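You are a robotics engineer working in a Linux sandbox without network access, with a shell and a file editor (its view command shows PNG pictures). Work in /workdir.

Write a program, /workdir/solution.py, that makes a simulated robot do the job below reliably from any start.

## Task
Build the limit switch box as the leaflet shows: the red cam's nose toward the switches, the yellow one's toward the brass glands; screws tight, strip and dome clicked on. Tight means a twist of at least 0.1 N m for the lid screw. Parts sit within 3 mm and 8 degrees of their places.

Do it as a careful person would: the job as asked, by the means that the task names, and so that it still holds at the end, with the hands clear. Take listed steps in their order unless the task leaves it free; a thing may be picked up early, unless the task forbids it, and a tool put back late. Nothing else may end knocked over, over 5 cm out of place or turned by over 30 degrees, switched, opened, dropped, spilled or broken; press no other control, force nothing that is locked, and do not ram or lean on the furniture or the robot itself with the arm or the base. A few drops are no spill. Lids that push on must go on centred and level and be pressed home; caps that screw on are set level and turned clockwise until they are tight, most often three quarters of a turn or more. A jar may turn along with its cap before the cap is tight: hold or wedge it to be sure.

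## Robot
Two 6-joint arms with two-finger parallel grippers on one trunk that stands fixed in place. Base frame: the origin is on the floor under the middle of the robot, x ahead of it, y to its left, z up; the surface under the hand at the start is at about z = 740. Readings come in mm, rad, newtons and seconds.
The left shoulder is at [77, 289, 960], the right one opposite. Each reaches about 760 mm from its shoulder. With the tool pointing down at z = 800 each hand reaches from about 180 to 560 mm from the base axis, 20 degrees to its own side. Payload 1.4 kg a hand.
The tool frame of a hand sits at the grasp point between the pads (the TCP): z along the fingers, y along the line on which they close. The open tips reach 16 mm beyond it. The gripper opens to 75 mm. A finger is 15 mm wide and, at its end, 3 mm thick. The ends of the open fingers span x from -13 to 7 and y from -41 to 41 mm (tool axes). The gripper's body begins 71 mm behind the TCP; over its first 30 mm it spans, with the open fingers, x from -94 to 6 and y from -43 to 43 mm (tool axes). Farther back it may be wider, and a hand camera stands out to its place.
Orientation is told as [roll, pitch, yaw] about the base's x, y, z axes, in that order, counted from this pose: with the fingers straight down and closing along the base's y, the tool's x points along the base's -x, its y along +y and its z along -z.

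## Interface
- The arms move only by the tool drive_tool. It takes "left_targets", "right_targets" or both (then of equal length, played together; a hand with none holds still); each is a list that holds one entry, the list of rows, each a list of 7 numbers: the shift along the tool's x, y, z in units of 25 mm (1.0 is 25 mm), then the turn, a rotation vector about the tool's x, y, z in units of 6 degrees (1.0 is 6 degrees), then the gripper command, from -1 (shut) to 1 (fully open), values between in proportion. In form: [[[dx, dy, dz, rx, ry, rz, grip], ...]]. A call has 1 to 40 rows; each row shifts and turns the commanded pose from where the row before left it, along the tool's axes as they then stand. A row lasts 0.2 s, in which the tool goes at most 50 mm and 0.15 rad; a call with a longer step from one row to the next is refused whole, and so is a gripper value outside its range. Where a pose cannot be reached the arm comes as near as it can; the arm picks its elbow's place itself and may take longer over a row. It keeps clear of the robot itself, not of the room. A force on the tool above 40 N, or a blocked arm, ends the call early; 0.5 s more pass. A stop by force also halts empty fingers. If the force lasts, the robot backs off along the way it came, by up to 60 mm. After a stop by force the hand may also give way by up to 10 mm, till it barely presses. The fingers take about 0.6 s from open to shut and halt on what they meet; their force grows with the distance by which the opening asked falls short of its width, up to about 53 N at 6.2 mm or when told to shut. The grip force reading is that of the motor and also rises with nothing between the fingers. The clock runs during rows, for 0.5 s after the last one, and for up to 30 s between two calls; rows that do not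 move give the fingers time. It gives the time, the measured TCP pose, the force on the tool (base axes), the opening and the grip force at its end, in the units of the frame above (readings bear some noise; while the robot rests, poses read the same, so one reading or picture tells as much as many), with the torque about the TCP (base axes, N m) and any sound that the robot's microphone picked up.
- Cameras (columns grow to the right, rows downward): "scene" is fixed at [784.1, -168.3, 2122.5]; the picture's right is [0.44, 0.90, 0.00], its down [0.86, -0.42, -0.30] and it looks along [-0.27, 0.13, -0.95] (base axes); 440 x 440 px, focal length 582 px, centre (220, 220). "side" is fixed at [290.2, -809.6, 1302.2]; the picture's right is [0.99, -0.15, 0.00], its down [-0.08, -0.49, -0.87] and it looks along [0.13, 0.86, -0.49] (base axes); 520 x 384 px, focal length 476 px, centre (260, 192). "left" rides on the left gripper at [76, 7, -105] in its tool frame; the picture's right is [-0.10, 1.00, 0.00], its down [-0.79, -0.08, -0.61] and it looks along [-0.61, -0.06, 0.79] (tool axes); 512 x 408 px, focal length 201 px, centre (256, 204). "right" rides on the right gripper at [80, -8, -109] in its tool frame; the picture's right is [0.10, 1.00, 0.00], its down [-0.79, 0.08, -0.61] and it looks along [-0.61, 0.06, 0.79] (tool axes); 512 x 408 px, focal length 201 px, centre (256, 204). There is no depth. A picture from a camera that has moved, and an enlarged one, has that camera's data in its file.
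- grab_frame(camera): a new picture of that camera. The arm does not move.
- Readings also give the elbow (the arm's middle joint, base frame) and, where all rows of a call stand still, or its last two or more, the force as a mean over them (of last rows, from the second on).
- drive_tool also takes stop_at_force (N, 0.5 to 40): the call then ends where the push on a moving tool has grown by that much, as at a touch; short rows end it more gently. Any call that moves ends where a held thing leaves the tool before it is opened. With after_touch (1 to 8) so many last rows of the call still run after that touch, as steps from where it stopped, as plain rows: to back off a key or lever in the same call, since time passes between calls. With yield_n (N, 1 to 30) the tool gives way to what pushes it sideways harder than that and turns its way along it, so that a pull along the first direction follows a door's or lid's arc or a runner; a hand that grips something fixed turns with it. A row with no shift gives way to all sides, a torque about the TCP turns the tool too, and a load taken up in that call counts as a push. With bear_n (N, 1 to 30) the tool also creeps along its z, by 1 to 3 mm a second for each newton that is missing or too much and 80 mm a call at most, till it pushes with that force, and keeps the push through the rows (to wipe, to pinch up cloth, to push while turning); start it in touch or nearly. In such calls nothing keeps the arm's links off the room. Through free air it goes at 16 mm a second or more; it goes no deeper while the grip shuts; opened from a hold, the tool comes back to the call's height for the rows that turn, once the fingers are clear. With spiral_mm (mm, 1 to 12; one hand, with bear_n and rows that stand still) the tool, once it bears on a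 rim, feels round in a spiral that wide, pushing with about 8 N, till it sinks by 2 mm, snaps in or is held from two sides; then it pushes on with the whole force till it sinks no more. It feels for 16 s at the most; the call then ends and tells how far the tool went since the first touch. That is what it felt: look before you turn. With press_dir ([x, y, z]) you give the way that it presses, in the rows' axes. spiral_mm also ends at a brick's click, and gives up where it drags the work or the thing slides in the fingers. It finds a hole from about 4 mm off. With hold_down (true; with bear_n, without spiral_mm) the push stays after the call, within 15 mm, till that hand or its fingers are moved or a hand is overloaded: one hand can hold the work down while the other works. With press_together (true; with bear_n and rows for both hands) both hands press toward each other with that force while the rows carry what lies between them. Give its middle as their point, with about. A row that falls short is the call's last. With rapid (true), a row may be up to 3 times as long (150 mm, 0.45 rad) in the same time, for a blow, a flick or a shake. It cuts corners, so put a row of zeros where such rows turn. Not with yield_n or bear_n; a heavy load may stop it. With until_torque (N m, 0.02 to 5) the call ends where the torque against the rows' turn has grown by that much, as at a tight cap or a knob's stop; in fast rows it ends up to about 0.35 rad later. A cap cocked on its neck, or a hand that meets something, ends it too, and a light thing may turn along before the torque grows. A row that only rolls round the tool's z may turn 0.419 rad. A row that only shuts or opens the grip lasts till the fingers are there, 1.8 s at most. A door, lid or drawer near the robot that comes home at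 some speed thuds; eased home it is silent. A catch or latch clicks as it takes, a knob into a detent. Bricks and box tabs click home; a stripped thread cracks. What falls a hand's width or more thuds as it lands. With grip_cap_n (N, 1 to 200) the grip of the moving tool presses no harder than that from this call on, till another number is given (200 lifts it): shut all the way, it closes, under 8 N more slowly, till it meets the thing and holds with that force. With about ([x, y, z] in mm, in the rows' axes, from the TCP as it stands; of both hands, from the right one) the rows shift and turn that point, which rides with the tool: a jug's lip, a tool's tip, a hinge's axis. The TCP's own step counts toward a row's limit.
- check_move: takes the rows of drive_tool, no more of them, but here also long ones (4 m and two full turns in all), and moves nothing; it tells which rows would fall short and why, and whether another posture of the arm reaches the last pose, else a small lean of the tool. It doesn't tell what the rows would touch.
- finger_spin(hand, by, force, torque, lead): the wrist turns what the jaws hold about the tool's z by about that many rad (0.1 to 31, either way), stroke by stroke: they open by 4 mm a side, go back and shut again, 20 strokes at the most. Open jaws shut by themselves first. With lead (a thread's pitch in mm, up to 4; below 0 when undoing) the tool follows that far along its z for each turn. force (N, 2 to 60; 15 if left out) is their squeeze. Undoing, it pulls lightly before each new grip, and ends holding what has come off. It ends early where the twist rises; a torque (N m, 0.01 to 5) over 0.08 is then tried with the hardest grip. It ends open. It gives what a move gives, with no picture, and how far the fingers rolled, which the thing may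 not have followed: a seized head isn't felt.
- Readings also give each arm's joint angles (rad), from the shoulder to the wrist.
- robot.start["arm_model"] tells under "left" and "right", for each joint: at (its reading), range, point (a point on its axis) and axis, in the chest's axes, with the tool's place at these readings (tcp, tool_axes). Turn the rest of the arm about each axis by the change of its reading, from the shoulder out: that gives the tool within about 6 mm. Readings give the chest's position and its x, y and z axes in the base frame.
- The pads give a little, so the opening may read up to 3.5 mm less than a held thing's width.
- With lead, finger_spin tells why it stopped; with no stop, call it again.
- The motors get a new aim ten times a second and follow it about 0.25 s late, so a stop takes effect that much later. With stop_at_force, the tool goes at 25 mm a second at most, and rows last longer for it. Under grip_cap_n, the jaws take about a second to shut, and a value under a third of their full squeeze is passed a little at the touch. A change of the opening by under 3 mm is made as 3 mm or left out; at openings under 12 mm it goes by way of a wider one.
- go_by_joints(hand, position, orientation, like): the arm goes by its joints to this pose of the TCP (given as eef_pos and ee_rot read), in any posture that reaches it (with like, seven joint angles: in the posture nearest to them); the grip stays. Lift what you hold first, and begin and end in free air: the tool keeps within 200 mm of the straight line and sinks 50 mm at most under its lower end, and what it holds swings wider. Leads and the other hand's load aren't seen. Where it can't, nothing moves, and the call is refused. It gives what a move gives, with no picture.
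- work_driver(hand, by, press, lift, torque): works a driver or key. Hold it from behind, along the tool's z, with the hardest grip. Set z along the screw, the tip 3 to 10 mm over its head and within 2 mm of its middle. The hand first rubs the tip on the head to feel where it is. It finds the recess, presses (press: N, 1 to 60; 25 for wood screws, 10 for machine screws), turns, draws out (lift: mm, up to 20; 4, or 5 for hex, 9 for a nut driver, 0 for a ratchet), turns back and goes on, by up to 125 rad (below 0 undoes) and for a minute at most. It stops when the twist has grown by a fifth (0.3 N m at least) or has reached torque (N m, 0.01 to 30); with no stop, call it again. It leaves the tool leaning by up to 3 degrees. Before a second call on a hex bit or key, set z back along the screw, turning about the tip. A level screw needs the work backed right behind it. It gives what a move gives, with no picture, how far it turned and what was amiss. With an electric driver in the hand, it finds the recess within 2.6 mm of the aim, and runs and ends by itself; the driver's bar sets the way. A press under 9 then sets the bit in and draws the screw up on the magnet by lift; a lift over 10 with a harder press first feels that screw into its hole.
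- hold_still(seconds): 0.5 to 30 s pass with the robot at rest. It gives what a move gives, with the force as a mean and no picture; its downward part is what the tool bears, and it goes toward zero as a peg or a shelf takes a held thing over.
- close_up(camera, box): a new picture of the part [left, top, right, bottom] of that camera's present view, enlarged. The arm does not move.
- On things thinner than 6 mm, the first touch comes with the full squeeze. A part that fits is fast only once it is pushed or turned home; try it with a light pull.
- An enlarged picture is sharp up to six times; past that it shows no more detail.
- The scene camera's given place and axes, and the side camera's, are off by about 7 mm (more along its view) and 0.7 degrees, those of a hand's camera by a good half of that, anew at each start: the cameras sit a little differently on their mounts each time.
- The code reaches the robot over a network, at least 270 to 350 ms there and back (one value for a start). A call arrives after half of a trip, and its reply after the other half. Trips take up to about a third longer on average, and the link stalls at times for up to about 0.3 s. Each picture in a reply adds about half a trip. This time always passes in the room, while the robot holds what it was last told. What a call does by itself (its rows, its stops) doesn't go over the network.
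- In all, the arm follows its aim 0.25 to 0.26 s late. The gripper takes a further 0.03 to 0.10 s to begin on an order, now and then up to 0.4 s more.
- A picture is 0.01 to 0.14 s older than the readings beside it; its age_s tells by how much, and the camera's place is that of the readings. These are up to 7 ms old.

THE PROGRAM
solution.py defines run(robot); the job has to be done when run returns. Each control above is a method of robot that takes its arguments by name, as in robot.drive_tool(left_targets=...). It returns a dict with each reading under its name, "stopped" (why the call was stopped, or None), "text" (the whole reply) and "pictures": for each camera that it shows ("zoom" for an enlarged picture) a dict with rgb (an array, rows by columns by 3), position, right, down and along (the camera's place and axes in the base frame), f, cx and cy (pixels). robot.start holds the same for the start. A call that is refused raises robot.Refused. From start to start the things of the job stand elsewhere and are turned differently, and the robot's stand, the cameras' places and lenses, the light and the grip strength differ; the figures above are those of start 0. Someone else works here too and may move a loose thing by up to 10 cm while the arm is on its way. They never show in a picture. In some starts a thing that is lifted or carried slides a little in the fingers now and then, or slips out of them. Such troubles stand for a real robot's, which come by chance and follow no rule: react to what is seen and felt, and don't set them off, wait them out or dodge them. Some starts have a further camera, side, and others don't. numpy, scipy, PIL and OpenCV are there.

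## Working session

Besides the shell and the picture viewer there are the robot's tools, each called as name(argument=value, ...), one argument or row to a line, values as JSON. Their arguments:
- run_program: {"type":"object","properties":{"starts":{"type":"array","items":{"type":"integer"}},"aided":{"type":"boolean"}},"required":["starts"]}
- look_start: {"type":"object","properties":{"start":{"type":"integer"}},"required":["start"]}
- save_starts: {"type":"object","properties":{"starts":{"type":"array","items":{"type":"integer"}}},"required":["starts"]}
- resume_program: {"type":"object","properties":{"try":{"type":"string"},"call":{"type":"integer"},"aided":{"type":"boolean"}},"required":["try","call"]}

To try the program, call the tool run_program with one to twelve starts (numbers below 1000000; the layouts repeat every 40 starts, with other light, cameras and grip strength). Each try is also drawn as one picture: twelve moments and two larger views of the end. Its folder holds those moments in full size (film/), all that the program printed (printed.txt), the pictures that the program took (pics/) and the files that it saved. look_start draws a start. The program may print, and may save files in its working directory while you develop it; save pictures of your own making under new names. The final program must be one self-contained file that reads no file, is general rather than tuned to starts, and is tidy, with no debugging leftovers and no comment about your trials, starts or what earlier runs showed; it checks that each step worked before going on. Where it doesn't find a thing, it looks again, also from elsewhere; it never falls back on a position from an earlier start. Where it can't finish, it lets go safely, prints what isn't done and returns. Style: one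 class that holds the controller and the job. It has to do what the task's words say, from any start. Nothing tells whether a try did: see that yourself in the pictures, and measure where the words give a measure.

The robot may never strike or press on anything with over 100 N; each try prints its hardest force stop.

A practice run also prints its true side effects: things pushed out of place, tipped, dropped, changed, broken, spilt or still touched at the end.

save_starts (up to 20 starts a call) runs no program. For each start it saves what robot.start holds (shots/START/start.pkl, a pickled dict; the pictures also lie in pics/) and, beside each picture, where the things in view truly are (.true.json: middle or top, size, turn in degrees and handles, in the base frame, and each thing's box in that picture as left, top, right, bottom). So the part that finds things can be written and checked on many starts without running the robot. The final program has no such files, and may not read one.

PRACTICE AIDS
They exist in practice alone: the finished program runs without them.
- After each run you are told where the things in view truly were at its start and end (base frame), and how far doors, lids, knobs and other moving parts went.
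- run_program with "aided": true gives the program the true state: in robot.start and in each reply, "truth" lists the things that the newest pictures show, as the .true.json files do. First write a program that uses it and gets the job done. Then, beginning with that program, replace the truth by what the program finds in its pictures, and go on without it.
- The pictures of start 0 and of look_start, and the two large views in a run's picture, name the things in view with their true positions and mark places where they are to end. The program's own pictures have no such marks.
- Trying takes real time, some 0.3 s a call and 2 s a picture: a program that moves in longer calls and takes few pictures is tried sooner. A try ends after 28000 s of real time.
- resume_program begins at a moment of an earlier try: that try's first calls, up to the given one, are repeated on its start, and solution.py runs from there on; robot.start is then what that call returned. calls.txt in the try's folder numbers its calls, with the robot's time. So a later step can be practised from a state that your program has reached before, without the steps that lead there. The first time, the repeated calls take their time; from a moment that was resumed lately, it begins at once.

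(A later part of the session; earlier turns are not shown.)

```bash
cd /workdir && cat src/a_geometry.py src/b_arm.py
```

```text
import functools

import cv2
import numpy as np
from scipy.optimize import least_squares
from scipy.sparse.csgraph import dijkstra

HANDS = ('left', 'right')
BOTH = (-1, 1)
TABLE = 740.0
UP = np.array([0.0, 0.0, 1.0])
DOWN = np.diag([-1.0, 1.0, -1.0])       # tool axes with the fingers straight down


# ---------------------------------------------------------------- poses

def rot(vector):
    return cv2.Rodrigues(np.asarray(vector, float))[0]


def rot_x(degrees):
    return rot([np.radians(degrees), 0, 0])


def rot_y(degrees):
    return rot([0, np.radians(degrees), 0])


def rot_z(degrees):
    return rot([0, 0, np.radians(degrees)])


def rotvec(R):
    """Rotation vector of a rotation matrix."""
    w = np.array([R[2, 1] - R[1, 2], R[0, 2] - R[2, 0], R[1, 0] - R[0, 1]]) / 2
    sine, cosine = np.linalg.norm(w), (np.trace(R[:3, :3]) - 1) / 2
    if cosine < -0.99:
        return cv2.Rodrigues(np.ascontiguousarray(R[:3, :3]))[0].ravel()
    return w * (np.arctan2(sine, cosine) / sine if sine > 1e-9 else 1.0)


def pose(R=np.eye(3), at=(0, 0, 0)):
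    """A 4 x 4 pose, or an array of them."""
    X = np.zeros(np.broadcast_shapes(np.shape(R)[:-2], np.shape(at)[:-1]) + (4, 4))
    X[..., :3, :3], X[..., :3, 3], X[..., 3, 3] = R, at, 1
    return X


def inverse(X):
    back = np.swapaxes(X[..., :3, :3], -1, -2)
    return pose(back, -(back @ X[..., :3, 3:])[..., 0])


def apply(X, points):
    return np.asarray(points, float) @ X[:3, :3].T + X[:3, 3]


def shifted(X, by):
    return pose(X[..., :3, :3], X[..., :3, 3] + by)


def nudged(X, step):
    """X shifted by step[:3] and turned about its own origin by step[3:], in the outer axes."""
    return pose(rot(step[3:]) @ X[:3, :3], X[:3, 3] + step[:3])


def gap(X, Y):
    """The step that nudges X into Y."""
    return np.r_[Y[:3, 3] - X[:3, 3], rotvec(Y[:3, :3] @ X[:3, :3].T)]


def size(step, lever):
    """How far a step moves a point that lies lever mm from the origin, roughly."""
    return float(np.linalg.norm(np.r_[step[:3], lever * step[3:]]))


def firmness(mm, degrees, axes=np.eye(3)):
    """A 6 x 6 matrix that holds a pose to within so many mm and degrees, along and about the axes."""
    R = np.kron(np.eye(2), axes)
    return R @ np.diag(np.r_[mm * np.ones(3), np.radians(degrees) * np.ones(3)] ** -2) @ R.T


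def unit(v):
    v = np.asarray(v, float)
    return v / np.maximum(np.linalg.norm(v, axis=-1, keepdims=True), 1e-12)


def cross(a, b):
    return np.stack([a[..., 1] * b[..., 2] - a[..., 2] * b[..., 1],
                     a[..., 2] * b[..., 0] - a[..., 0] * b[..., 2],
                     a[..., 0] * b[..., 1] - a[..., 1] * b[..., 0]], -1)


def angle(a, b):
    """Angle between two directions, in degrees."""
    return float(np.degrees(np.arccos(np.clip(unit(a) @ unit(b), -1, 1))))


def swing(a, b):
    """The shortest rotation that takes direction a to direction b."""
    axis = cross(unit(a), unit(b))
    if np.linalg.norm(axis) < 1e-9:
        axis = cross(unit(a), unit([0.3, 0.5, 0.7]))
    return rot(unit(axis) * np.radians(angle(a, b)))


def heading(X):
    return float(np.degrees(np.arctan2(X[1, 0], X[0, 0])))


# ---------------------------------------------------------------- shapes

def ring(radius, x=0.0, y=0.0, n=24):
    a = np.arange(n) * 2 * np.pi / n
    return np.c_[x + radius * np.cos(a), y + radius * np.sin(a)]


def rect(half_x, half_y, x=0.0, y=0.0, corner=0.0, n=5):
    signs = [(1, 1), (-1, 1), (-1, -1), (1, -1)]
    if corner == 0:
        return np.array(signs) * [half_x, half_y] + [x, y]
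    points = []
    for k, (sx, sy) in enumerate(signs):
        a = (k + np.linspace(0, 1, n)) * np.pi / 2
        points.append(np.c_[x + sx * (half_x - corner) + corner * np.cos(a),
                            y + sy * (half_y - corner) + corner * np.sin(a)])
    return np.vstack(points)


def loft(*levels, colour=None, at=None, weight=1.0):
    """A body through (outline, height) levels.

    It has four-cornered faces, and edges: rows of the two ends and the normals of the two faces.
    """
    V = np.array([np.c_[outline, np.full(len(outline), z)] for outline, z in levels])
    top = np.tile(UP, (1, V.shape[1], 1))
    W = np.roll(V, -1, 1)
    N = unit(cross(W[1:] - V[:-1], V[1:] - W[:-1]))
    faces = [np.stack([V[:-1], W[:-1], W[1:], V[1:]], 2).reshape(-1, 4, 3), fan(V[0, ::-1]), fan(V[-1])]
    around = np.stack([V, W, np.vstack([-top, N]), np.vstack([N, top])], 2).reshape(-1, 4, 3)
    upward = np.stack([V[:-1], V[1:], np.roll(N, 1, 1), N], 2).reshape(-1, 4, 3)
    return placed(dict(faces=np.vstack(faces), edges=np.vstack([around, upward]), colour=colour, weight=weight), at)


def fan(outline):
    if len(outline) == 4:
        return outline[None]
    middle = np.broadcast_to(outline.mean(0), outline.shape)
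    return np.stack([middle, outline, np.roll(outline, -1, 0), np.roll(outline, -2, 0)], 1)[::2]


def prism(outline, low, high, **options):
    return loft((outline, low), (outline, high), **options)


def turned(*profile, x=0.0, y=0.0, n=32, **options):
    """A body of revolution through (radius, height) pairs."""
    return loft(*[(ring(radius, x, y, n), z) for radius, z in profile], **options)


def mark(outline, z, colour=None, at=None, weight=1.0):
    """A patch on a face that looks along z: a hole's mouth, a stripe, a label."""
    V = np.c_[outline, np.full(len(outline), z)]
    normal = np.broadcast_to(UP, V.shape)
    edges = np.stack([V, np.roll(V, -1, 0), normal, 0 * normal], 1)
    faces = fan(V + 0.14 * UP) if colour else np.zeros((0, 4, 3))
    return placed(dict(faces=faces, edges=edges, colour=colour, weight=weight), at)


def placed(body, at):
    if at is None:
        return body
    edges = body['edges'] @ at[:3, :3].T
    edges[:, :2] += at[:3, 3]
    return dict(body, faces=apply(at, body['faces']), edges=edges)


def block(half_x, half_y, low, high, x=0.0, y=0.0, corner=0.0):
    """An upright box with round corners, to keep clear of."""
    return [x, y, (low + high) / 2, half_x - corner, half_y - corner, (high - low) / 2, corner]


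def post(radius, low, high, x=0.0, y=0.0):
    return block(radius, radius, low, high, x, y, radius)


def face_normals(faces):
    """Normals as long as twice the faces' areas."""
    return cross(faces[:, 2] - faces[:, 0], faces[:, 3] - faces[:, 1])


def spread(sizes, count):
    """Spreads count samples evenly over pieces of these sizes: each one's piece and place in it."""
    ends = np.cumsum(sizes)
    along = (np.arange(count) + 0.5) * ends[-1] / count
    index = np.searchsorted(ends, along)
    return index, np.clip(1 - (ends[index] - along) / sizes[index], 0.02, 0.98)[:, None]


def shape(bodies, spacing, layout=None):
    """Joins bodies and spreads points along their edges and over their coloured faces."""
    faces = np.vstack([body['faces'][:0 if body.get('clear') else None] for body in bodies])
    edges = np.vstack([body['edges'] for body in bodies])
    weights = np.concatenate([np.full(len(body['edges']), body['weight']) for body in bodies])
    length = np.linalg.norm(edges[:, 1] - edges[:, 0], axis=1) * (weights > 0)
    index, t = layout = layout or spread(length, int(length.sum() / spacing))
    a, b, n1, n2 = edges[index].transpose(1, 0, 2)
    spots, facing, colours = np.zeros((0, 3)), np.zeros((0, 3)), []
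    for body in (body for body in bodies if body['colour']):
        normals = face_normals(body['faces'])
        area = np.linalg.norm(normals, axis=1) / 2
        face, u = spread(area, int(1.5 * np.sqrt(area.sum()) / spacing) + 1)
        u, v = 0.1 + 0.8 * u, 0.1 + 0.8 * (np.arange(len(u))[:, None] * 0.618 % 1)
        p, q, r, s = body['faces'][face].transpose(1, 0, 2)
        spots = np.vstack([spots, (1 - v) * ((1 - u) * p + u * q) + v * ((1 - u) * s + u * r)])
        facing, colours = np.vstack([facing, unit(normals[face])]), colours + [body['colour']] * len(face)
    return dict(faces=faces, point=a + t * (b - a), tangent=unit(b - a), n1=n1, n2=n2, layout=layout,
                sharp=(n1 * n2).sum(1) < 0.8, weight=weights[index],
                spot=spots, facing=facing, colour=np.array(colours))


# ---------------------------------------------------------------- pictures

def camera_pose(picture):
    u, _, v = np.linalg.svd(np.array([picture['right'], picture['down'], picture['along']], float).T)
    return pose(u @ v, picture['position'])


def make_view(picture, camera):
    """A picture with its camera's pose; blockers are faces known to stand in the way."""
    image = np.log(picture['rgb'].astype(np.float32) + 12)
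    return dict(rgb=picture['rgb'], image=image, blurred={}, camera=camera, f=picture['f'],
                centre=np.array([picture['cx'], picture['cy']]) - 0.5, blockers=np.zeros((0, 4, 3)),
                tint=np.array([0, 0, np.median(image[::4, ::4, 1])], np.float32))


def moved_view(view, X):
    """The view in another frame; X takes points from the old frame to the new one."""
    return dict(view, camera=X @ view['camera'], blockers=apply(X, view['blockers']))


def project(view, points):
    local = apply(inverse(view['camera']), points)
    return local[..., :2] / np.maximum(local[..., 2:], 1.0) * view['f'] + view['centre']


def rays(view, pixels):
    flat = (np.asarray(pixels, float) - view['centre']) / view['f']
    return np.concatenate([flat, np.ones_like(flat[..., :1])], -1) @ view['camera'][:3, :3].T


def on_level(view, pixels, z):
    """Where the rays through these pixels meet the level z."""
    eye, along = view['camera'][:3, 3], rays(view, pixels)
    return eye + along * ((z - eye[2]) / np.minimum(along[..., 2], -1e-3))[..., None]


def in_frame(view, pixels, margin=0):
    height, width = view['rgb'].shape[:2]
    return ((pixels >= margin) & (pixels <= [width - 1 - margin, height - 1 - margin])).all(-1)


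def hidden(points, faces, eye):
    """Which points have one of the faces between them and the eye."""
    F = faces - eye
    normal = unit(face_normals(F))
    offset = (normal * F[:, 0]).sum(1)
    front = offset < -1e-6
    F, normal, offset = F[front], normal[front], offset[front]
    P = (points - eye).astype(np.float32)
    inside = P @ normal.T.astype(np.float32) < (offset - 0.12).astype(np.float32)
    for k in range(4):
        inside &= P @ cross(F[:, k], F[:, (k + 1) % 4]).T.astype(np.float32) <= 0
    return inside.any(1)


def in_sight(view, points):
    return in_frame(view, project(view, points)) & ~hidden(points, view['blockers'], view['camera'][:3, 3])


def visible_edges(model, X, view, limit=700):
    """Indices of the model's edge points that the view shows with the model at X, and how far they are thinned."""
    eye = apply(inverse(X), view['camera'][:3, 3])
    toward = unit(eye - model['point'])
    one, two = (toward * model['n1']).sum(1), (toward * model['n2']).sum(1)
    outline = (one > 0) != (two > 0)
    index = np.flatnonzero((outline | model['sharp']) & (np.maximum(one, two) > np.where(model['sharp'], 0.08, 0)))
    index = index[in_frame(view, project(view, apply(X, model['point'][index])), 3)]
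    stride = len(index) // (2 * limit) + 1
    index = index[::stride]
    faces = np.vstack([model['faces'], apply(inverse(X), view['blockers'])])
    return index[~hidden(model['point'][index], faces, eye)], stride


def find_steps(view, pixels, normals, reach, keep=4):
    """The strongest steps in colour across each pixel, within reach: their offsets and strengths."""
    pitch = max(1, int(round(reach / 9)))
    if pitch not in view['blurred']:
        view['blurred'][pitch] = cv2.GaussianBlur(view['image'], (0, 0), 0.55 * pitch)
    count = int(np.ceil(reach / pitch)) + 2
    line = pixels[:, None] + np.arange(-count, count + 1)[:, None] * pitch * normals[:, None]
    side = normals[:, None, ::-1] * [-1.5, 1.5] * pitch
    profile = sum(cv2.remap(view['blurred'][pitch], (line + k * side).astype(np.float32), None,
                            cv2.INTER_LINEAR, borderMode=cv2.BORDER_REPLICATE) for k in (-1, 0, 1)) / 3
    change = profile[:, 2:] - profile[:, :-2]
    grey = change.mean(2, keepdims=True)
    slope = np.sqrt(grey[..., 0] ** 2 + 1.5 * ((change - grey) ** 2).sum(2))
    before, here, after = slope[:, :-2], slope[:, 1:-1], slope[:, 2:]
    peak = np.where((here > before) & (here >= after), here, 0)
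    where = np.arange(2 - count, count - 1) + 0.5 * (before - after) / np.minimum(before - 2 * here + after, -1e-6)
    best = np.argsort(-peak, 1)[:, :keep]
    peak, where = np.take_along_axis(peak, best, 1), np.take_along_axis(where, best, 1)
    return np.where(peak > 0, where, 0) * pitch, peak ** 2 / (peak ** 2 + 0.07 ** 2)


def match_edges(model, X, view, reach, limit=700):
    """Pairs the model's visible edge points with steps in the picture up to reach mm away."""
    index, stride = visible_edges(model, X, view, limit)
    if len(index) < 4:
        return None
    points = apply(X, model['point'][index])
    pixels = project(view, points)
    along = project(view, points + model['tangent'][index] @ X[:3, :3].T * 0.1) - pixels
    normals = unit(along)[:, ::-1] * [-1, 1]
    scale = view['f'] / np.median(apply(inverse(view['camera']), points)[:, 2])
    offsets, strength = find_steps(view, pixels, normals, max(reach * scale, 3))
    return dict(view=view, index=index, stride=stride, normals=normals, scale=scale, strength=strength,
                weight=model['weight'][index], steps=(pixels * normals).sum(1)[:, None] + offsets)


def edge_errors(match, points, width):
    """Per edge point: its error in mm, how far to trust it, and the error's slope along a shift."""
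    view, normals = match['view'], match['normals']
    local = apply(inverse(view['camera']), points)
    flat = local[:, :2] / local[:, 2:]
    errors = (match['steps'] - ((flat * view['f'] + view['centre']) * normals).sum(1)[:, None]) / match['scale']
    width = max(width, 0.7 / match['scale'])
    likely = match['strength'] * np.exp(-0.5 * (errors / width) ** 2)
    total = likely.sum(1) + 1e-9
    slope = np.c_[normals, -(normals * flat).sum(1)] * (view['f'] / match['scale'] / local[:, 2:])
    return ((likely * errors).sum(1) / total, total / (total + 0.15) * match['weight'] / width ** 2,
            slope @ view['camera'][:3, :3].T, likely.max(1))


def fit_pose(model, X, views, reach, fine=0.2, prior=None, limit=700):
    """Moves the model from X till its edges lie on those in the views.

    prior is a pose and a 6 x 6 firmness that holds the fit near it. Returns the pose, the share
    of the edges that found a match, and the firmness of the result.
    """
    width, score, H = reach / 2, 0.0, np.zeros((6, 6))
    damping = np.diag([1, 1, 1] + 3 * [np.var(model['point'], 0).sum()])
    while True:
        matches = [m for m in (match_edges(model, X, v, 2.5 * width, limit) for v in views) if m]
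        if not matches:
            return X, 0.0, np.zeros((6, 6))
        for shrink in (1.0, 0.85, 0.7, 0.6) if width > fine else (1.0,) * 4:
            H, g, found, count = np.zeros((6, 6)), np.zeros(6), 0.0, 0.0
            for match in matches:
                points = apply(X, model['point'][match['index']])
                error, trust, slope, quality = edge_errors(match, points, max(width * shrink, fine))
                J = np.c_[slope, cross(points - X[:3, 3], slope)]
                trust = trust * min(1.0, 60 / len(trust))
                H += (J.T * trust) @ J
                g += (J.T * trust) @ error
                found += quality @ match['weight']
                count += match['weight'].sum()
            firm = H + damping * 0.02 / width ** 2
            if prior is not None:
                firm, g = firm + prior[1], g + prior[1] @ gap(X, prior[0])
            X, score = nudged(X, np.linalg.solve(firm, g)), found / count
        if width <= fine:
            return X, score, H
        width = max(width * 0.5, fine)


# ---------------------------------------------------------------- the arm
# Joints are counted alike for both arms: swing, shoulder, elbow, wrist pitch, wrist lean, roll.

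USUAL_SAG = np.array([0, 0.05, 0.1, 0.3, 0.2, 0.3])     # degrees per unit of weight moment


def arm_geometry(model, chest):
    """Link lengths and joint limits out of the robot's arm model."""
    real = [0, 1, 3, 4, 5, 6]
    at, limits, point, axis = (np.array(model[key], float)[real] for key in ('at', 'range', 'point', 'axis'))
    outward = cross(axis[1], UP)
    wrist = point[4] + axis[4] * ((point[5] - point[4]) @ axis[4])
    forearm = point[3] - point[2]
    side = -np.sign(axis[0, 2])
    sign, zero = np.array([-side, 1, 1, 1, side, side]), np.array([0, 0, 0, 0, np.pi / 2, 0])
    return dict(errors=np.array([np.zeros(6), USUAL_SAG]), sign=sign, zero=zero,
                limits=np.sort((limits - zero[:, None]) * sign[:, None], 1),
                root=np.r_[point[0, :2], point[1, 2]] + chest, offset=(point[1] - point[0]) @ outward,
                upper=np.linalg.norm(point[2] - point[1]), fore=np.linalg.norm(forearm),
                bend=at[1] + at[2] - np.arctan2(forearm @ outward, forearm[2]),
                drop=np.linalg.norm(wrist - point[3]), wrist=np.array(model['tool_axes']) @ (wrist - model['tcp']))


def axis_turns(axis, angles):
    """Rotations about one coordinate axis, for an array of angles."""
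    R = np.zeros(np.shape(angles) + (3, 3))
    i, j = (axis + 1) % 3, (axis + 2) % 3
    R[..., axis, axis] = 1
    R[..., i, i] = R[..., j, j] = np.cos(angles)
    R[..., j, i] = np.sin(angles)
    R[..., i, j] = -R[..., j, i]
    return R


def forward(arm, q):
    """Tool poses and the places of shoulder, elbow, wrist pitch and wrist, for joint angles q."""
    q = np.asarray(q, float)
    pitch = q[..., 1] + q[..., 2] + q[..., 3]
    slant = np.stack([0 * pitch + np.pi / 2, q[..., 1], q[..., 1] + q[..., 2] - arm['bend'], pitch], -1)
    length = np.array([arm['offset'], arm['upper'], arm['fore'], arm['drop']])
    out, up = np.cumsum(length * np.sin(slant), -1), np.cumsum(length * np.cos(slant), -1)
    chain = arm['root'] + np.stack([out * np.cos(q[..., :1]), out * np.sin(q[..., :1]), up], -1)
    R = (axis_turns(2, q[..., 0]) @ axis_turns(1, pitch - np.pi) @ axis_turns(0, q[..., 4])
         @ axis_turns(2, q[..., 5]) @ DOWN)
    return pose(R, chain[..., 3, :] - R @ arm['wrist']), chain


def joint_room(arm, q):
    return np.minimum(q - arm['limits'][:, 0], arm['limits'][:, 1] - q).min(-1)


def backward(arm, X, limited=True):
    """Joint angles for tool poses X, and the room (rad) left to the nearest limit: below 0 out of reach."""
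    wrist = X[..., :3, 3] + X[..., :3, :3] @ arm['wrist'] - arm['root']
    turn = np.arctan2(wrist[..., 1], wrist[..., 0])
    M = axis_turns(2, -turn) @ X[..., :3, :3] @ DOWN
    lean, roll = -np.arcsin(np.clip(M[..., 1, 2], -1, 1)), np.arctan2(M[..., 1, 0], M[..., 1, 1])
    pitch = np.arctan2(M[..., 0, 2], M[..., 2, 2]) + np.pi
    out = np.hypot(wrist[..., 0], wrist[..., 1]) - arm['offset'] - arm['drop'] * np.sin(pitch)
    up = wrist[..., 2] - arm['drop'] * np.cos(pitch)
    a, b = arm['upper'], arm['fore']
    cosine = (out ** 2 + up ** 2 - a ** 2 - b ** 2) / (2 * a * b)
    fold = np.arccos(np.clip(cosine, -1, 1))
    shoulder = np.arctan2(out, up) - np.arctan2(b * np.sin(fold), a + b * np.cos(fold))
    elbow = fold + arm['bend']
    q = np.stack([turn, shoulder, elbow, pitch - shoulder - elbow, lean, roll], -1)
    room = np.where(cosine < 1, 0.5 * (fold - 0.3), 0.85 - cosine)
    return q, np.minimum(room, joint_room(arm, q)) if limited else room


def weight_moments(arm, q):
    """How hard the arm's own weight turns each joint, in rough units."""
    X, chain = forward(arm, q)
    hand = X[..., :3, 3] + X[..., :3, :3] @ [-35.0, 0, -110]
    side = axis_turns(2, q[..., 0])[..., :, 1]
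    lean = (axis_turns(2, q[..., 0]) @ axis_turns(1, q[..., 1:4].sum(-1) - np.pi))[..., :, 0]

    def moment(axis, joint, *masses):
        return sum(m * (axis * cross(p - chain[..., joint, :], -UP)).sum(-1) for m, p in masses) / 100

    elbow, wrist = chain[..., 1, :], chain[..., 2, :]
    return np.stack([0 * q[..., 0], moment(side, 0, (1, hand), (0.6, wrist), (0.9, elbow)),
                     moment(side, 1, (1, hand), (0.6, wrist)), moment(side, 2, (1, hand)),
                     moment(lean, 3, (1, hand)), moment(-X[..., :3, 2], 3, (1, hand))], -1)


def joint_errors(arm, q):
    """True joint angles less read ones: an offset, and a sag under the arm's weight."""
    return np.radians(arm['errors'][0] + arm['errors'][1] * weight_moments(arm, q))


def true_pose(arm, read):
    q = backward(arm, read)[0]
    return forward(arm, q + joint_errors(arm, q))[0]


def motor_joints(arm, X):
    """The angles that the motors read when the tool truly is at X, and the room left to their limits."""
    true, room = backward(arm, X, limited=False)
    q = true - joint_errors(arm, true - joint_errors(arm, true))
    return q, np.minimum(np.minimum(room, joint_room(arm, q)), 0.5 * (q[..., 2] - arm['bend'] - 0.3))


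def calibrate(arms, sightings, base):
    """Finds each arm's joint errors, and the base's pose, from sightings of the standing base.

    A sighting is a hand, its read pose, and the base's pose in the frame of its fingers.
    """
    hands, middle = list(arms), pose(at=50 * UP)
    base = pose(rot_z(heading(base)), [*base[:2, 3], TABLE])

    def misses(values):
        for k, hand in enumerate(hands):
            arms[hand]['errors'] = values[12 * k:12 * k + 12].reshape(2, 6)
        B = nudged(base, np.r_[values[-4:-1], 0, 0, np.radians(values[-1])])
        rows = []
        for hand in hands:
            own = [sighting[1:] for sighting in sightings if sighting[0] == hand]
            if own:
                read, seen = np.array(own).transpose(1, 0, 2, 3)
                rows += [gap(B @ middle, X) * [1, 1, 1, 230, 230, 230] for X in true_pose(arms[hand], read) @ seen @ middle]
        return B, np.array(rows)

    usual = np.r_[np.tile(np.r_[np.zeros(6), USUAL_SAG], len(hands)), np.zeros(4)]
    spread_ = np.r_[np.tile([1.5, 2, 2, 3, 3, 3, 1, .06, .1, .3, .3, .4], len(hands)), 50, 50, 0.5, 10]
    fit = least_squares(lambda values: np.r_[misses(values)[1].ravel(), 0.8 * (values - usual) / spread_],
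                        usual, loss='soft_l1', f_scale=1.2)
    return misses(fit.x)
```

```bash
cd /workdir && cat src/c_search.py src/d_models.py
```

```text
# ---------------------------------------------------------------- searching a picture for a shape
# A colour is a range each of log(red / green), log(blue / green), and log brightness over the picture's median.

COLOURS = dict(table=((-0.07, 0.01), (-0.21, -0.11), (-0.7, 0.4)), plate=((-0.3, -0.13), (0.15, 0.33), (-1, 1)),
               blue=((-0.6, -0.15), (0.38, 1), (-2, 2)), red=((0.5, 3), (-0.3, 0.3), (-3, 3)),
               yellow=((-0.02, 0.35), (-3, -0.7), (-1, 2)), brass=((0.06, 0.3), (-0.8, -0.33), (-1, 1)),
               green=((-2, -0.35), (-0.9, -0.1), (-2, 2)), orange=((0.4, 1.2), (-2, -0.4), (-1, 1)),
               white=((-0.06, 0.06), (-0.07, 0.06), (0.2, 3)), grey=((-0.06, 0.04), (-0.06, 0.07), (-1, 1)),
               black=((-0.08, 0.06), (-0.05, 0.13), (-3, -0.35)), glass=((-0.2, -0.06), (-0.03, 0.15), (-0.3, 0.5)))


def looking_at(view, point, radius, scale):
    """The view as a camera aimed at the point would give it, with scale pixels to the mm there."""
    eye, axes = view['camera'][:3, 3], view['camera'][:3, :3]
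    R = swing(axes[:, 2], point - eye) @ axes
    f, half = scale * np.linalg.norm(point - eye), int(radius * scale)
    lens = lambda focal, c: np.array([[focal, 0, c[0]], [0, focal, c[1]], [0, 0, 1]])
    warp = lens(view['f'], view['centre']) @ axes.T @ R @ np.linalg.inv(lens(f, (half, half)))
    frame, flags = (2 * half + 1,) * 2, cv2.INTER_LINEAR | cv2.WARP_INVERSE_MAP
    rgb = cv2.GaussianBlur(view['rgb'], (0, 0), max(0.35 * view['f'] / f, 0.3))
    rgb = cv2.warpPerspective(rgb, warp, frame, flags=flags, borderMode=cv2.BORDER_REPLICATE)
    aimed = make_view(dict(rgb=rgb, f=f, cx=half + 0.5, cy=half + 0.5), pose(R, eye))
    shown = cv2.warpPerspective(np.ones(view['rgb'].shape[:2], np.float32), warp, frame, flags=flags)
    return dict(aimed, blockers=view['blockers'], tint=view['tint'], shown=shown)


def edge_maps(view):
    """For eight directions, how clearly an edge with that normal runs near each pixel."""
    grey = view['image'].mean(2, keepdims=True)
    layers = np.dstack([grey, 1.2 * (view['image'] - grey)])
    gx, gy = (cv2.Sobel(layers, cv2.CV_32F, *order) / 4 for order in ((1, 0), (0, 1)))
    xx, xy, yy = (gx * gx).sum(2), (gx * gy).sum(2), (gy * gy).sum(2)
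    maps = []
    for a in np.arange(8) * np.pi / 8:
        across = float(np.cos(a) ** 2) * xx + float(np.sin(2 * a)) * xy + float(np.sin(a) ** 2) * yy
        clear = np.maximum(across - 6 * (xx + yy - across), 0)
        near = cv2.blur(cv2.dilate(clear / (clear + 0.12 ** 2), np.ones((3, 3))), (3, 3)) * view['shown']
        maps.append(near - 0.6 * cv2.blur(near, (17, 17)))
    return maps


def likeness(view, colour):
    """How well each pixel has this colour, from 0 to 1."""
    if 'hues' not in view:
        red, green, blue = cv2.split(cv2.GaussianBlur(view['image'], (0, 0), 0.8))
        view['hues'] = red - green - view['tint'][0], blue - green - view['tint'][1], green - view['tint'][2]
    off = 0
    for hue, (low, high), soft in zip(view['hues'], COLOURS[colour], (0.03, 0.03, 0.08)):
        off = off + (np.maximum(np.maximum(low - hue, hue - high), 0) / (soft + 0.15 * min(abs(low), abs(high)))) ** 2
    return np.exp(-0.5 * off)


def search(model, guesses, view, reach, keep=5):
    """Slides the model at each guessed pose over the picture, up to reach mm; gives the best poses."""
    middle = model['point'].mean(0)
    radius = np.linalg.norm(model['point'] - middle, axis=1).max()
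    scale = 34 / radius
    centre = np.mean([apply(X, middle) for X in guesses], 0)
    aimed = looking_at(view, centre, reach + 1.7 * radius, scale)
    span, eye = int(reach * scale), view['camera'][:3, 3]
    colours, paint = np.unique(model['colour'], return_inverse=True)
    maps = np.array(edge_maps(aimed) + [likeness(aimed, colour) * aimed['shown'] for colour in colours], np.float32)
    windows = np.lib.stride_tricks.sliding_window_view(maps, (2 * span + 1,) * 2, (1, 2))
    found = []
    for X in guesses:
        index = visible_edges(model, X, aimed, 110)[0]
        if len(index) < 10:
            continue
        points = apply(X, model['point'][index])
        pixels = project(aimed, points)
        along = project(aimed, points + 0.1 * model['tangent'][index] @ X[:3, :3].T) - pixels
        layer = np.round(np.arctan2(along[:, 0], -along[:, 1]) * 8 / np.pi).astype(int) % 8
        spots = visible_spots(model, X, aimed, 40)
        pixels = np.vstack([pixels, project(aimed, apply(X, model['spot'][spots]))])
        u, v = np.clip(np.round(pixels).astype(int) - span, 0, windows.shape[1] - 1).T
        weight = np.r_[model['weight'][index] / model['weight'][index].sum(), np.full(len(spots), 0.4) / max(len(spots), 1)]
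        score = np.tensordot(weight.astype(np.float32), windows[np.r_[layer, 8 + paint[spots]], v, u], 1)
        shift = np.array(np.unravel_index(score.argmax(), score.shape))[::-1] - span
        here = apply(X, middle)
        there = eye + unit(rays(aimed, project(aimed, here) + shift)) * np.linalg.norm(here - eye)
        found.append((score.max(), pose(at=eye) @ pose(swing(here - eye, there - eye)) @ pose(at=-eye) @ X))
    best = []
    for _, X in sorted(found, key=lambda pair: -pair[0]):
        if all(np.abs(gap(X, Y) / ([0.15 * radius] * 3 + [0.25] * 3)).max() > 1 for Y in best):
            best.append(X)
            if len(best) == keep:
                break
    return best


def best_fit(model, guesses, views, reach, fine=0.2, prior=None, hops=8):
    """The best fit from several guesses. It is then jolted, in case it has caught on neighbouring edges."""
    def rough(X, far):
        X, score, H = fit_pose(model, X, views, far, 2.5 * fine, prior, 200)
        strain = gap(X, prior[0]) @ prior[1] @ gap(X, prior[0]) if prior else 0
        return X, score - 0.004 * strain, H

    X, score, H = max((rough(X, reach) for X in guesses), key=lambda fit: fit[1])
    dice = np.random.default_rng(0)
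    levers = np.r_[1, 1, 1, np.full(3, np.sqrt(np.var(model['point'], 0).sum()))]
    for hop in range(hops if score > 0 else 0):
        firm, ways = np.linalg.eigh(H / np.outer(levers, levers))
        jolt = ways @ (dice.normal(size=6) / np.sqrt(firm / firm[-1] + 0.04)) / levers * reach / 5
        X, score, H = max((X, score, H), rough(nudged(X, jolt), reach * 0.6), key=lambda fit: fit[1])
    return fit_pose(model, X, views, 5 * fine, fine, prior)


def visible_spots(model, X, view, limit=200):
    """Indices of the model's coloured spots that the view shows."""
    eye = apply(inverse(X), view['camera'][:3, 3])
    index = np.flatnonzero((unit(eye - model['spot']) * model['facing']).sum(1) > 0.2)
    index = index[in_frame(view, project(view, apply(X, model['spot'][index])))]
    index = index[::len(index) // (2 * limit) + 1]
    faces = np.vstack([model['faces'], apply(inverse(X), view['blockers'])])
    return index[~hidden(model['spot'][index], faces, eye)]


def colour_match(model, X, view):
    """The share of the model's visible spots that have their colour in the view."""
    index = visible_spots(model, X, view)
    u, v = np.round(project(view, apply(X, model['spot'][index]))).astype(int).T
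    colours = model['colour'][index]
    return sum(likeness(view, colour)[v, u][colours == colour].sum() for colour in set(colours)) / max(len(index), 1)


# ---------------------------------------------------------------- what things look like
# Each thing stands upright on z = 0 in its own frame. The base's frame has the shaft on its z axis,
# the pins toward -x and the glands toward -y.

def base_bodies():
    body = lambda z: (rect(62.1, 44.1, corner=12.3), z)
    lip = lambda z: (rect(57.5, 39.4, corner=8.4), z)
    hollow = lambda z: (rect(55, 36.9, corner=5.6), z)
    bodies = [prism(rect(70, 40, corner=5), 0.5, 3.5, weight=0.5),
              loft(body(31), body(47.6), lip(47.6), lip(51.3), (rect(55.3, 37.2, corner=7), 52.6),
                   hollow(52.6), hollow(35.7), colour='grey'),
              prism(rect(9.5, 15.8, -33), 35.7, 39), turned((9, 35.7), (9, 39.5), colour='brass'),
              loft((rect(4, 4), 39.5), (rect(4, 4), 109.2), (rect(2.83, 2.83), 113)),
              loft((rect(10.4, 28.3, 35), 35.7), (rect(10.4, 28.3, 35), 43.3), (rect(9, 26.3, 35), 43.3),
                   (rect(7.5, 24.5, 35), 42), (rect(7.5, 24.5, 35), 39))]
    for s in BOTH:
        bodies += [prism(rect(12.75, 11, s * 74.75, corner=5), 36, 47.06), mark(ring(2.86, s * 78), 47.06),
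                   turned((1.44, 39), (1.44, 68.5), (0.64, 70), x=-35, y=s * 9.5, n=12),
                   prism(ring(6.5, n=6)[:, ::-1][::-1], 44.1, 49.1, colour='brass', at=pose(rot_x(90), [s * 24, 0, 38.5]))]
    return bodies


def switch_bodies():
    return [prism(rect(8, 14, 2), 0.6, 9.4, colour='blue'),
            turned((2.24, 2.5), (2.24, 7.5), x=15.15, y=9, n=16, colour='grey'),
            prism(rect(1, 2, 11, -2), 3.2, 6.8, colour='red'),
            prism(np.array([(10, -12), (10.5, -12), (14.3, 7.2), (13.8, 7.2)]), 2.5, 7.5),
            *[prism(rect(2.5, 2.36, -8.5, y), 4.8, 5.2, colour='brass') for y in (-9, 0, 9)],
            *[mark(ring(1.85, 0, s * 9.5, 16), 5, at=pose(rot_x(turn), [0, 0, 5])) for s in BOTH for turn in (0, 180)]]


def spacer_bodies():
    return [prism(rect(6, 14), 0.6, 5.4, colour='white'),
            *[mark(ring(1.85, 0, s * 9.5, 16), 2.3, at=pose(rot_x(turn), [0, 0, 3])) for s in BOTH for turn in (0, 180)]]


def cam_bodies(colour):
    nose = np.array([(8, -7.6), (16.05, -4.03), (17.2, -0.1), (17.2, 0.1), (16.05, 4.03), (8, 7.6)])
    return [turned((11.5, 0.45), (11.5, 15.55), colour=colour), prism(nose, 0.55, 15.45, colour=colour),
            *[mark(rect(4.25, 4.25), 7.75, at=pose(rot_x(turn), [0, 0, 8])) for turn in (0, 180)]]


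def strip_bodies():
    places = 8 * (np.arange(6) - 2.5)
    return [prism(rect(7, 24), 0.8, 14.9, colour='green'),
            *[mark(ring(2.37, 0, y, 16), 16.2, 'grey') for y in places],
            *[mark(rect(2.83, 2, -7.8, y), 7, 'black', at=pose(rot_y(90))) for y in places]]


def lid_bodies():
    bodies = [prism(rect(62.2, 44.2, corner=12.6), 0, 40.5, colour='black'),
              turned((28, 43), (27, 53), n=48), turned((21.8, 53), (21.8, 56), (21, 57), (20, 57), (20, 53.1), n=48),
              mark(ring(6), 53.1), mark(rect(28.3, 10, 0, 21), 44.5, 'white', at=pose(rot_x(90)), weight=2.0)]
    for s in BOTH:
        bodies += [prism(rect(13.8, 11, s * 73.8, corner=5.2), 0.3, 5.15), mark(ring(3, s * 78), 5.15, weight=2.0)]
    return bodies


def screw_bodies():
    return [turned((2.05, 0), (2.9, 1.4), (2.9, 14.9), (5.5, 14.9), (5.5, 17.9), (4.66, 18.7), (4.25, 19),
                   n=24, colour='grey'), mark(ring(2.9, n=16), 19)]


def drum_bodies():
    arc = ring(1, n=48)[np.arange(-6, 7)]
    return [turned((19, 0.3), (19, 22), n=48, colour='yellow'), mark(rect(17, 3.45), 24.1, 'black', weight=2.0),
            *[prism(s * np.r_[19.15 * arc, 18 * arc[::-1]], 4.8, 20.6, colour='red') for s in BOTH]]


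def dome_bodies():
    return [turned((24.5, 0), (24.5, 2.5), n=48) | dict(clear=True),
            turned((24.45, 2.5), (24.4, 27.1), n=48, colour='glass') | dict(clear=True)]


def plate_bodies(half_x, half_y):
    return [prism(rect(half_x, half_y, corner=5), 0, 8, colour='plate'),
            *[mark(ring(3.7, a * (half_x - 7), b * (half_y - 7), 12), 9.5, weight=2.0) for a in BOTH for b in BOTH]]


def finger_bodies(opening):
    """The two fingers in the tool's frame."""
    levels = [(-72, 5.1, 4.8, 21.9, -43.3), (-33.4, 5.9, 1.8, 7.4, -10.2), (-7.6, 6.5, 0, 2.4, 15), (-6.6, 5.5, 0, 2, 16)]
    return [loft(*[(rect((front - back) / 2, (outer - inner) / 2, (front + back) / 2, s * (opening + outer + inner) / 2), z)
                   for back, front, inner, outer, z in levels]) for s in BOTH]


UPRIGHT = np.eye(3)


def grip(centre, width, headings=(90,), rise=0):
    """Ways to pinch a part: the point between the pads, the line on which they close, and its width there."""
    return [(np.array(centre, float), rot_z(turn) @ rot_y(-rise) @ [1, 0, 0], width) for turn in headings]


def spins(count):
    return [pose(rot_z(360 * k / count)) for k in range(count)]


def kind(colour, bodies, spacing, blocks, rests=(UPRIGHT,), twins=spins(1), grips=(), squeeze=30):
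    """What is known of a kind of thing.

    rests are the ways it may lie, the usual one first; twins are the poses in which it is the same as
    it is; squeeze is the force to hold it with.
    """
    return dict(colour=colour, bodies=bodies, spacing=spacing, blocks=np.array(blocks, float),
                rests=rests, twins=np.array(twins), grips=list(grips), squeeze=squeeze)


def flips(height, twins):
    return twins + [twin @ pose(rot_x(180), height * UP) for twin in twins]


ALL_ROUND = range(0, 180, 15)
RIBS, TUBES = (-40, 15, 70), (35, 75)
KINDS = {
    'base': kind('grey', base_bodies(), 1.5, [
        block(70, 44, 0, 36, corner=5), block(4, 4, 36, 113), block(10.4, 28.3, 36, 43.3, 35), block(32, 4, 31, 46, 0, -46),
        *[part for s in BOTH for part in (block(3.5, 40, 36, 52.6, s * 58.5), block(58, 3.5, 36, 52.6, 0, s * 40.5),
                                          block(13, 11, 36, 47, s * 74.5, corner=5), post(1.5, 36, 70, -35, s * 9.5))]]),
    'leaflet': kind('white', [prism(rect(153, 209, 153), -3, 0, colour='white', at=pose(rot_y(-59), 1.5 * UP))], 5,
                    [block(104 - 0.3 * z, 214, 0, z + 20, 96 + 0.3 * z) for z in range(0, 260, 20)]),
    'driver': kind('orange', [prism(rect(20, 20, corner=6), 120, 224, colour='orange'), prism(rect(35, 53), 0, 69.5, colour='plate')],
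                   2.5, [block(37, 55, 0, 72), block(30, 26, 0, 232, -3, corner=12)], twins=spins(2)),
    'rib plate': kind('plate', plate_bodies(82.5, 107) + [prism(rect(13, 5, -50, y), 8, 14, weight=3.0) for y in RIBS], 2.5,
                      [block(82.5, 107, 0, 8, corner=5), *[block(13, 5, 8, 14, -50, y) for y in RIBS]]),
    'tube plate': kind('plate', plate_bodies(110, 106) + [body for y in TUBES for body in (
        turned((6.5, 8), (6.5, 25), x=-70, y=y, n=16, weight=4.0), mark(ring(3.3, -70, y, 12), 25, weight=6.0))], 2.5,
                       [block(110, 106, 0, 8, corner=5), *[post(7, 8, 26, -70, y) for y in TUBES]]),
    'lid': kind('black', lid_bodies(), 1.5,
                [block(62.2, 44.2, 0, 43, corner=12.6), block(87.6, 11, 0, 5.2, corner=5), post(27.5, 43, 53), post(21.8, 53, 57)],
                grips=grip((0, 0, 48.5), 55, ALL_ROUND), squeeze=200),
    'drum': kind('yellow', drum_bodies(), 0.8, [post(19, 0, 24)], [UPRIGHT, rot_x(180), rot_x(90), rot_y(90)], spins(2),
                 grip((0, 0, 13), 38, ALL_ROUND)),
    'dome': kind('glass', dome_bodies(), 0.8, [post(24.5, 0, 30)], [UPRIGHT, rot_x(90)], spins(24),
                 grip((0, 0, 15), 49, ALL_ROUND), squeeze=20),
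    **{f'{colour} cam': kind(colour, cam_bodies(colour), 0.6, [post(11.5, 0, 16), block(9, 6, 0, 16, 8.2, corner=4)],
                             [UPRIGHT, rot_x(90) @ rot_z(-24)], flips(16, spins(1)),
                             [way for z in (8, 12, 4) for way in grip((0, 0, z), 23, (90, 75, 105))] + grip((2, 0, 8), 16, [0], 90))
       for colour in ('red', 'yellow')},
    'strip': kind('green', strip_bodies(), 0.6, [block(7, 24, 0, 16)], [UPRIGHT, rot_y(90), rot_y(-90), rot_x(180)],
                  grips=grip((0, 0, 10.5), 14, [0]) + grip((0, 0, 10.5), 48) + grip((0, 0, 8), 48)),
    'switch': kind('blue', switch_bodies(), 0.5, [block(8, 14, 0, 10, 2), block(14, 11.5, 2.5, 7.5, 3.3)],
                   [UPRIGHT, rot_x(180), rot_x(90), rot_x(-90)], grips=grip((1, 0, 5), 28) + grip((2, 0, 5), 10, [0], 90)),
    'spacer': kind('white', spacer_bodies(), 0.5, [block(6, 14, 0, 6)], [UPRIGHT, rot_y(90), rot_x(90)], flips(6, spins(2)),
                   grip((0, 0, 3), 28) + grip((0, 0, 3), 12, [0])),
    'screw': kind('grey', screw_bodies(), 0.35, [post(2.9, 0, 15), post(5.5, 15, 19)], [rot_y(78), rot_x(180)], spins(24),
                  grip((0, 0, 16.5), 11)),
}


@functools.cache
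def model_of(name):
    model = shape(KINDS[name]['bodies'], KINDS[name]['spacing'])
    middle = (model['point'].min(0) + model['point'].max(0)) / 2
    radius, spacing = np.linalg.norm(model['point'] - middle, axis=1).max(), KINDS[name]['spacing']
    return dict(model, middle=middle, radius=radius, spacing=spacing, fine=max(0.2, 0.25 * spacing))


@functools.cache
def fingers_at(opening):
    return shape(finger_bodies(opening), 0.7)
```

```bash
cd /workdir && cat src/e_space.py src/e_tfind.py
```

```text
# ---------------------------------------------------------------- keeping clear
# An obstacle is a pose and its blocks. What moves is a set of balls: rows of centre and radius.

WIDE = 75.0     # the gripper's full opening
FAR = 40.0      # clearances are told up to this
MARGIN = 20.0   # the clearance kept on longer moves
PARKED = np.array([1.1, 0.1, 1.45, 1.4, 0, 0])
UNSEEN = [[block(400, 900, 700, 1020, x=830), block(400, 900, 700, 880, x=500)],
          [block(400, 900, 700, 810, x=500)], []]
TRUNK = np.array([block(125, 440, 785, 855, x=38), post(50, 855, 1700, x=-35),
                  *[post(55, 855, 1010, 60, s * 289) for s in BOTH]])


def distance(blocks, points):
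    """Signed distance from each point to the nearest of the blocks."""
    def beyond(a, b):
        return np.hypot(np.maximum(a, 0), np.maximum(b, 0)) + np.minimum(np.maximum(a, b), 0)

    d = np.abs(points[..., None, :] - blocks[:, :3]) - blocks[:, 3:6]
    return beyond(beyond(d[..., 0], d[..., 1]) - blocks[:, 6], d[..., 2]).min(-1)


def bounds(blocks):
    half = blocks[:, 3:6] + blocks[:, 6:] * [1, 1, 0]
    return (blocks[:, :3] - half).min(0), (blocks[:, :3] + half).max(0)


def clearance(balls, obstacles, floor=TABLE):
    """For each set of balls, the least gap to the floor and the obstacles."""
    centres, radii = balls[..., :3], balls[..., 3]
    room = np.minimum((centres[..., 2] - radii).min(1) - floor, FAR)
    low_end, high_end = centres - radii[..., None] - FAR, centres + radii[..., None] + FAR
    for X, blocks in obstacles:
        low, high = bounds(blocks)
        middle, half = apply(X, (low + high) / 2), np.abs(X[:3, :3]) @ (high - low) / 2
        sets, which = np.nonzero(low_end[..., 2] < middle[2] + half[2])
        near = ((low_end[sets, which] < middle + half) & (high_end[sets, which] > middle - half)).all(1)
        sets, which = sets[near], which[near]
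        np.minimum.at(room, sets, distance(blocks, apply(inverse(X), centres[sets, which])) - radii[sets, which])
    return room


def between(balls, others):
    """For each set of balls, the least gap to the other balls."""
    apart = np.linalg.norm(balls[..., :, None, :3] - others[..., None, :, :3], axis=-1)
    return (apart - balls[..., :, None, 3] - others[..., None, :, 3]).min((-1, -2))


def carried(X, balls):
    """Balls that ride on each of the poses X."""
    centres = balls[:, :3] @ np.swapaxes(X[..., :3, :3], -1, -2) + X[..., None, :3, 3]
    return np.concatenate([centres, np.broadcast_to(balls[:, 3:], centres.shape[:-1] + (1,))], -1)


def filling(blocks):
    """Balls that roughly fill the blocks."""
    balls = []
    for row in blocks:
        half = row[3:6] + row[6] * np.array([1, 1, 0])
        radius = np.clip(half.min(), 4, 16)
        steps = [np.linspace(-h, h, int(np.ceil(h / radius)) + 1) for h in np.maximum(half - radius, 0)]
        centres = np.stack(np.meshgrid(*steps), -1).reshape(-1, 3) + row[:3]
        balls.append(np.c_[centres, np.full(len(centres), radius)])
    return np.vstack(balls)


GRIPPER = np.array([*[(x, y, -82, 17) for x in (-80, -56, -32, -8) for y in (-30, 0, 30)],
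                    (-87, 0, -100, 28), (20, 0, -122, 18), (50, 0, -120, 18), (85, 0, -115, 32),
                    *[(-44, 0, z, 38) for z in (-110, -140, -170)]], float)


def hand_balls(opening):
    """The hand in the tool's frame; the last ones are the gripper's body and the camera."""
    balls = []
    for z, back, inner, outer, count in [(14.8, -7.8, 0, 2.4, 4), (11, -11, 0, 3.2, 5), (6, -16, 0.4, 4.2, 5),
                                         (0, -22, 1, 5.4, 6), (-8, -32, 1.6, 7.4, 7), (-18, -44, 1, 12, 5),
                                         (-30, -60, 1, 18, 5), (-45, -94, 2, 25, 5), (-60, -94, 0, 26, 5)]:
        radius = (outer - inner) / 2
        balls += [(x, s * (opening + outer + inner) / 2, z, radius)
                  for x in np.linspace(back + radius, 6.5 - radius, count) for s in BOTH]
    return np.vstack([balls, GRIPPER])


def link_balls(arm, q):
    """Tool poses for the true joint angles q, and balls round upper arm, forearm and wrist."""
    X, chain = forward(arm, q)
    shoulder, elbow, pitch, wrist = np.moveaxis(chain, -2, 0)
    motor = (axis_turns(2, q[..., 0]) @ axis_turns(1, q[..., 1:4].sum(-1) - np.pi))[..., :, 0]
    centres = [shoulder + t * (elbow - shoulder) for t in (0.5, 0.75, 1)]
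    centres += [elbow + t * (pitch - elbow) for t in (0.2, 0.4, 0.6, 0.8, 1)] + [wrist + 35 * motor, wrist + 70 * motor]
    radii = np.broadcast_to(np.array([45, 45, 55, 45, 40, 40, 40, 50, 45, 45])[:, None], q.shape[:-1] + (10, 1))
    return X, np.concatenate([np.stack(centres, -2), radii], -1)


def shortest_way(nodes, length, is_free):
    """The shortest chain of free straight steps from the first node to the second, or None."""
    cost, checked = length(nodes[:, None] - nodes) + 20, set()
    for _ in range(150):
        before = dijkstra(cost, indices=0, return_predecessors=True)[1]
        if before[1] < 0:
            break
        way = [1]
        while way[-1]:
            way.append(before[way[-1]])
        for a, b in zip(way, way[1:]):
            if (a, b) not in checked and not is_free(nodes[a], nodes[b]):
                cost[a, b] = cost[b, a] = np.inf
                break
            checked.add((a, b))
        else:
            return nodes[way[::-1]]
    return None


# ---------------------------------------------------------------- finding things on the table

SMALL = 50.0     # things of a lesser radius may lie any way up


def table_tint(view):
    """How far this camera's picture of the table is off the table's usual colour."""
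    red, green, blue = view['image'].reshape(-1, 3).T
    off = np.c_[red - green, blue - green] - np.mean(COLOURS['table'][:2], 1)
    tint = np.zeros(2)
    for spread_ in (0.1, 0.06, 0.04):
        weight = np.exp(-0.5 * (((off - tint) / [spread_, 1.5 * spread_]) ** 2).sum(1)) * (green > np.median(green) - 0.3)
        tint = weight @ off / (weight.sum() + 1e-3 * len(weight))
    return tint


def resting(name, R, place):
    """The pose of a thing that lies on the table turned by R, with its middle over this place."""
    model = model_of(name)
    return pose(R, [*(place - R @ model['middle'])[:2], TABLE - (model['point'] @ R[2]).min()])


def leads(name, view, centre, reach):
    """Places within reach of the centre where the view shows a patch of this kind's colour and size."""
    model, colour = model_of(name), KINDS[name]['colour']
    spots = apply(resting(name, KINDS[name]['rests'][0], centre), model['spot'][model['colour'] == colour])
    extent = np.sqrt(np.var(spots, 0).sum())
    pitch = extent / 5
    steps = np.arange(-reach - 3 * extent, reach + 3 * extent, pitch)
    grid = np.stack(np.broadcast_arrays(*np.meshgrid(centre[0] + steps, centre[1] + steps), spots[:, 2].mean() + 6), -1)
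    blur = 0.4 * pitch * view['f'] / np.linalg.norm(centre - view['camera'][:3, 3])

    def level(like):
        return cv2.remap(cv2.GaussianBlur(like, (0, 0), blur), project(view, grid).astype(np.float32), None, cv2.INTER_LINEAR)

    like = level(likeness(view, colour))
    heat = cv2.GaussianBlur(like, (0, 0), 2.5) - 0.8 * cv2.GaussianBlur(like, (0, 0), 7)
    if model['radius'] < SMALL:
        ground = cv2.GaussianBlur(level(np.maximum(likeness(view, 'table'), likeness(view, 'plate'))), (0, 0), 9)
        heat *= np.clip(2.5 * ground - 0.5, 0, 1)
    peak = (heat == cv2.dilate(heat, np.ones((9, 9)))) & (heat > 0.04) & (np.abs(grid - centre)[..., :2].max(-1) < reach)
    return list(zip(heat[peak], grid[peak]))


def judge(name, X, views):
    """How well a pose fits the views.

    First its quality, about 1 for a good fit: the share of its edges and colours that are found.
    Then its evidence, for choosing between poses of one thing: how much of the pictures it explains.
    """
    model, marks = model_of(name), []
    for view in views:
        match = match_edges(model, X, view, 3 * model['fine'], 250)
        if match:
            points = apply(X, model['point'][match['index']])
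            found = edge_errors(match, points, 1.5 * model['fine'])[3]
            along = model['tangent'][match['index']] @ X[:3, :3].T
            length = match['weight'] * np.linalg.norm(cross(along, unit(points - view['camera'][:3, 3])), axis=1)
            length *= model['spacing'] * match['stride'] / (10 * model['radius'])
            shown = in_sight(view, apply(X, model['point'][::len(model['point']) // 60])).mean()
            colours = 0.3 * colour_match(model, X, view)
            marks.append((found @ length / length.sum() + colours, (found - 0.4) @ length + colours * shown, shown))
    if not marks:
        return 0.0, -1.0
    quality, evidence, shown = np.array(marks).T
    return quality @ shown / (shown.sum() + 1e-6) * min(1.0, 0.4 + shown.max()), evidence.sum() / len(views)


def recognise(name, view, place, reach):
    """The best fit in one view of a thing that lies about this place: its evidence and pose."""
    model, best = model_of(name), (-1.0, None)
    small = model['radius'] < SMALL
    for number, rest in enumerate(KINDS[name]['rests']):
        round_ = len(KINDS[name]['twins']) > 4 and abs(rest[2, 2]) > 0.99
        guesses = [resting(name, rot_z(turn) @ rest, place) for turn in range(0, 1 if round_ else 360, 15 if small else 10)]
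        level = apply(guesses[0], model['middle'])[2]
        for X in search(model, guesses, view, reach, 3 if small else 6):
            R = rot_z(heading(X @ pose(rest.T))) @ rest
            X = resting(name, R, on_level(view, project(view, apply(X, model['middle'])), level))
            prior = X, firmness([30, 30, 6], [12, 12, 30] if small else [2, 2, 20])
            X = fit_pose(model, X, [view], 0.2 * model['radius'], 2 * model['fine'], prior, 150)[0]
            best = max(best, (judge(name, X, [view])[1] - 0.04 * (number > 0), X), key=lambda fit: fit[0])
    return best
```

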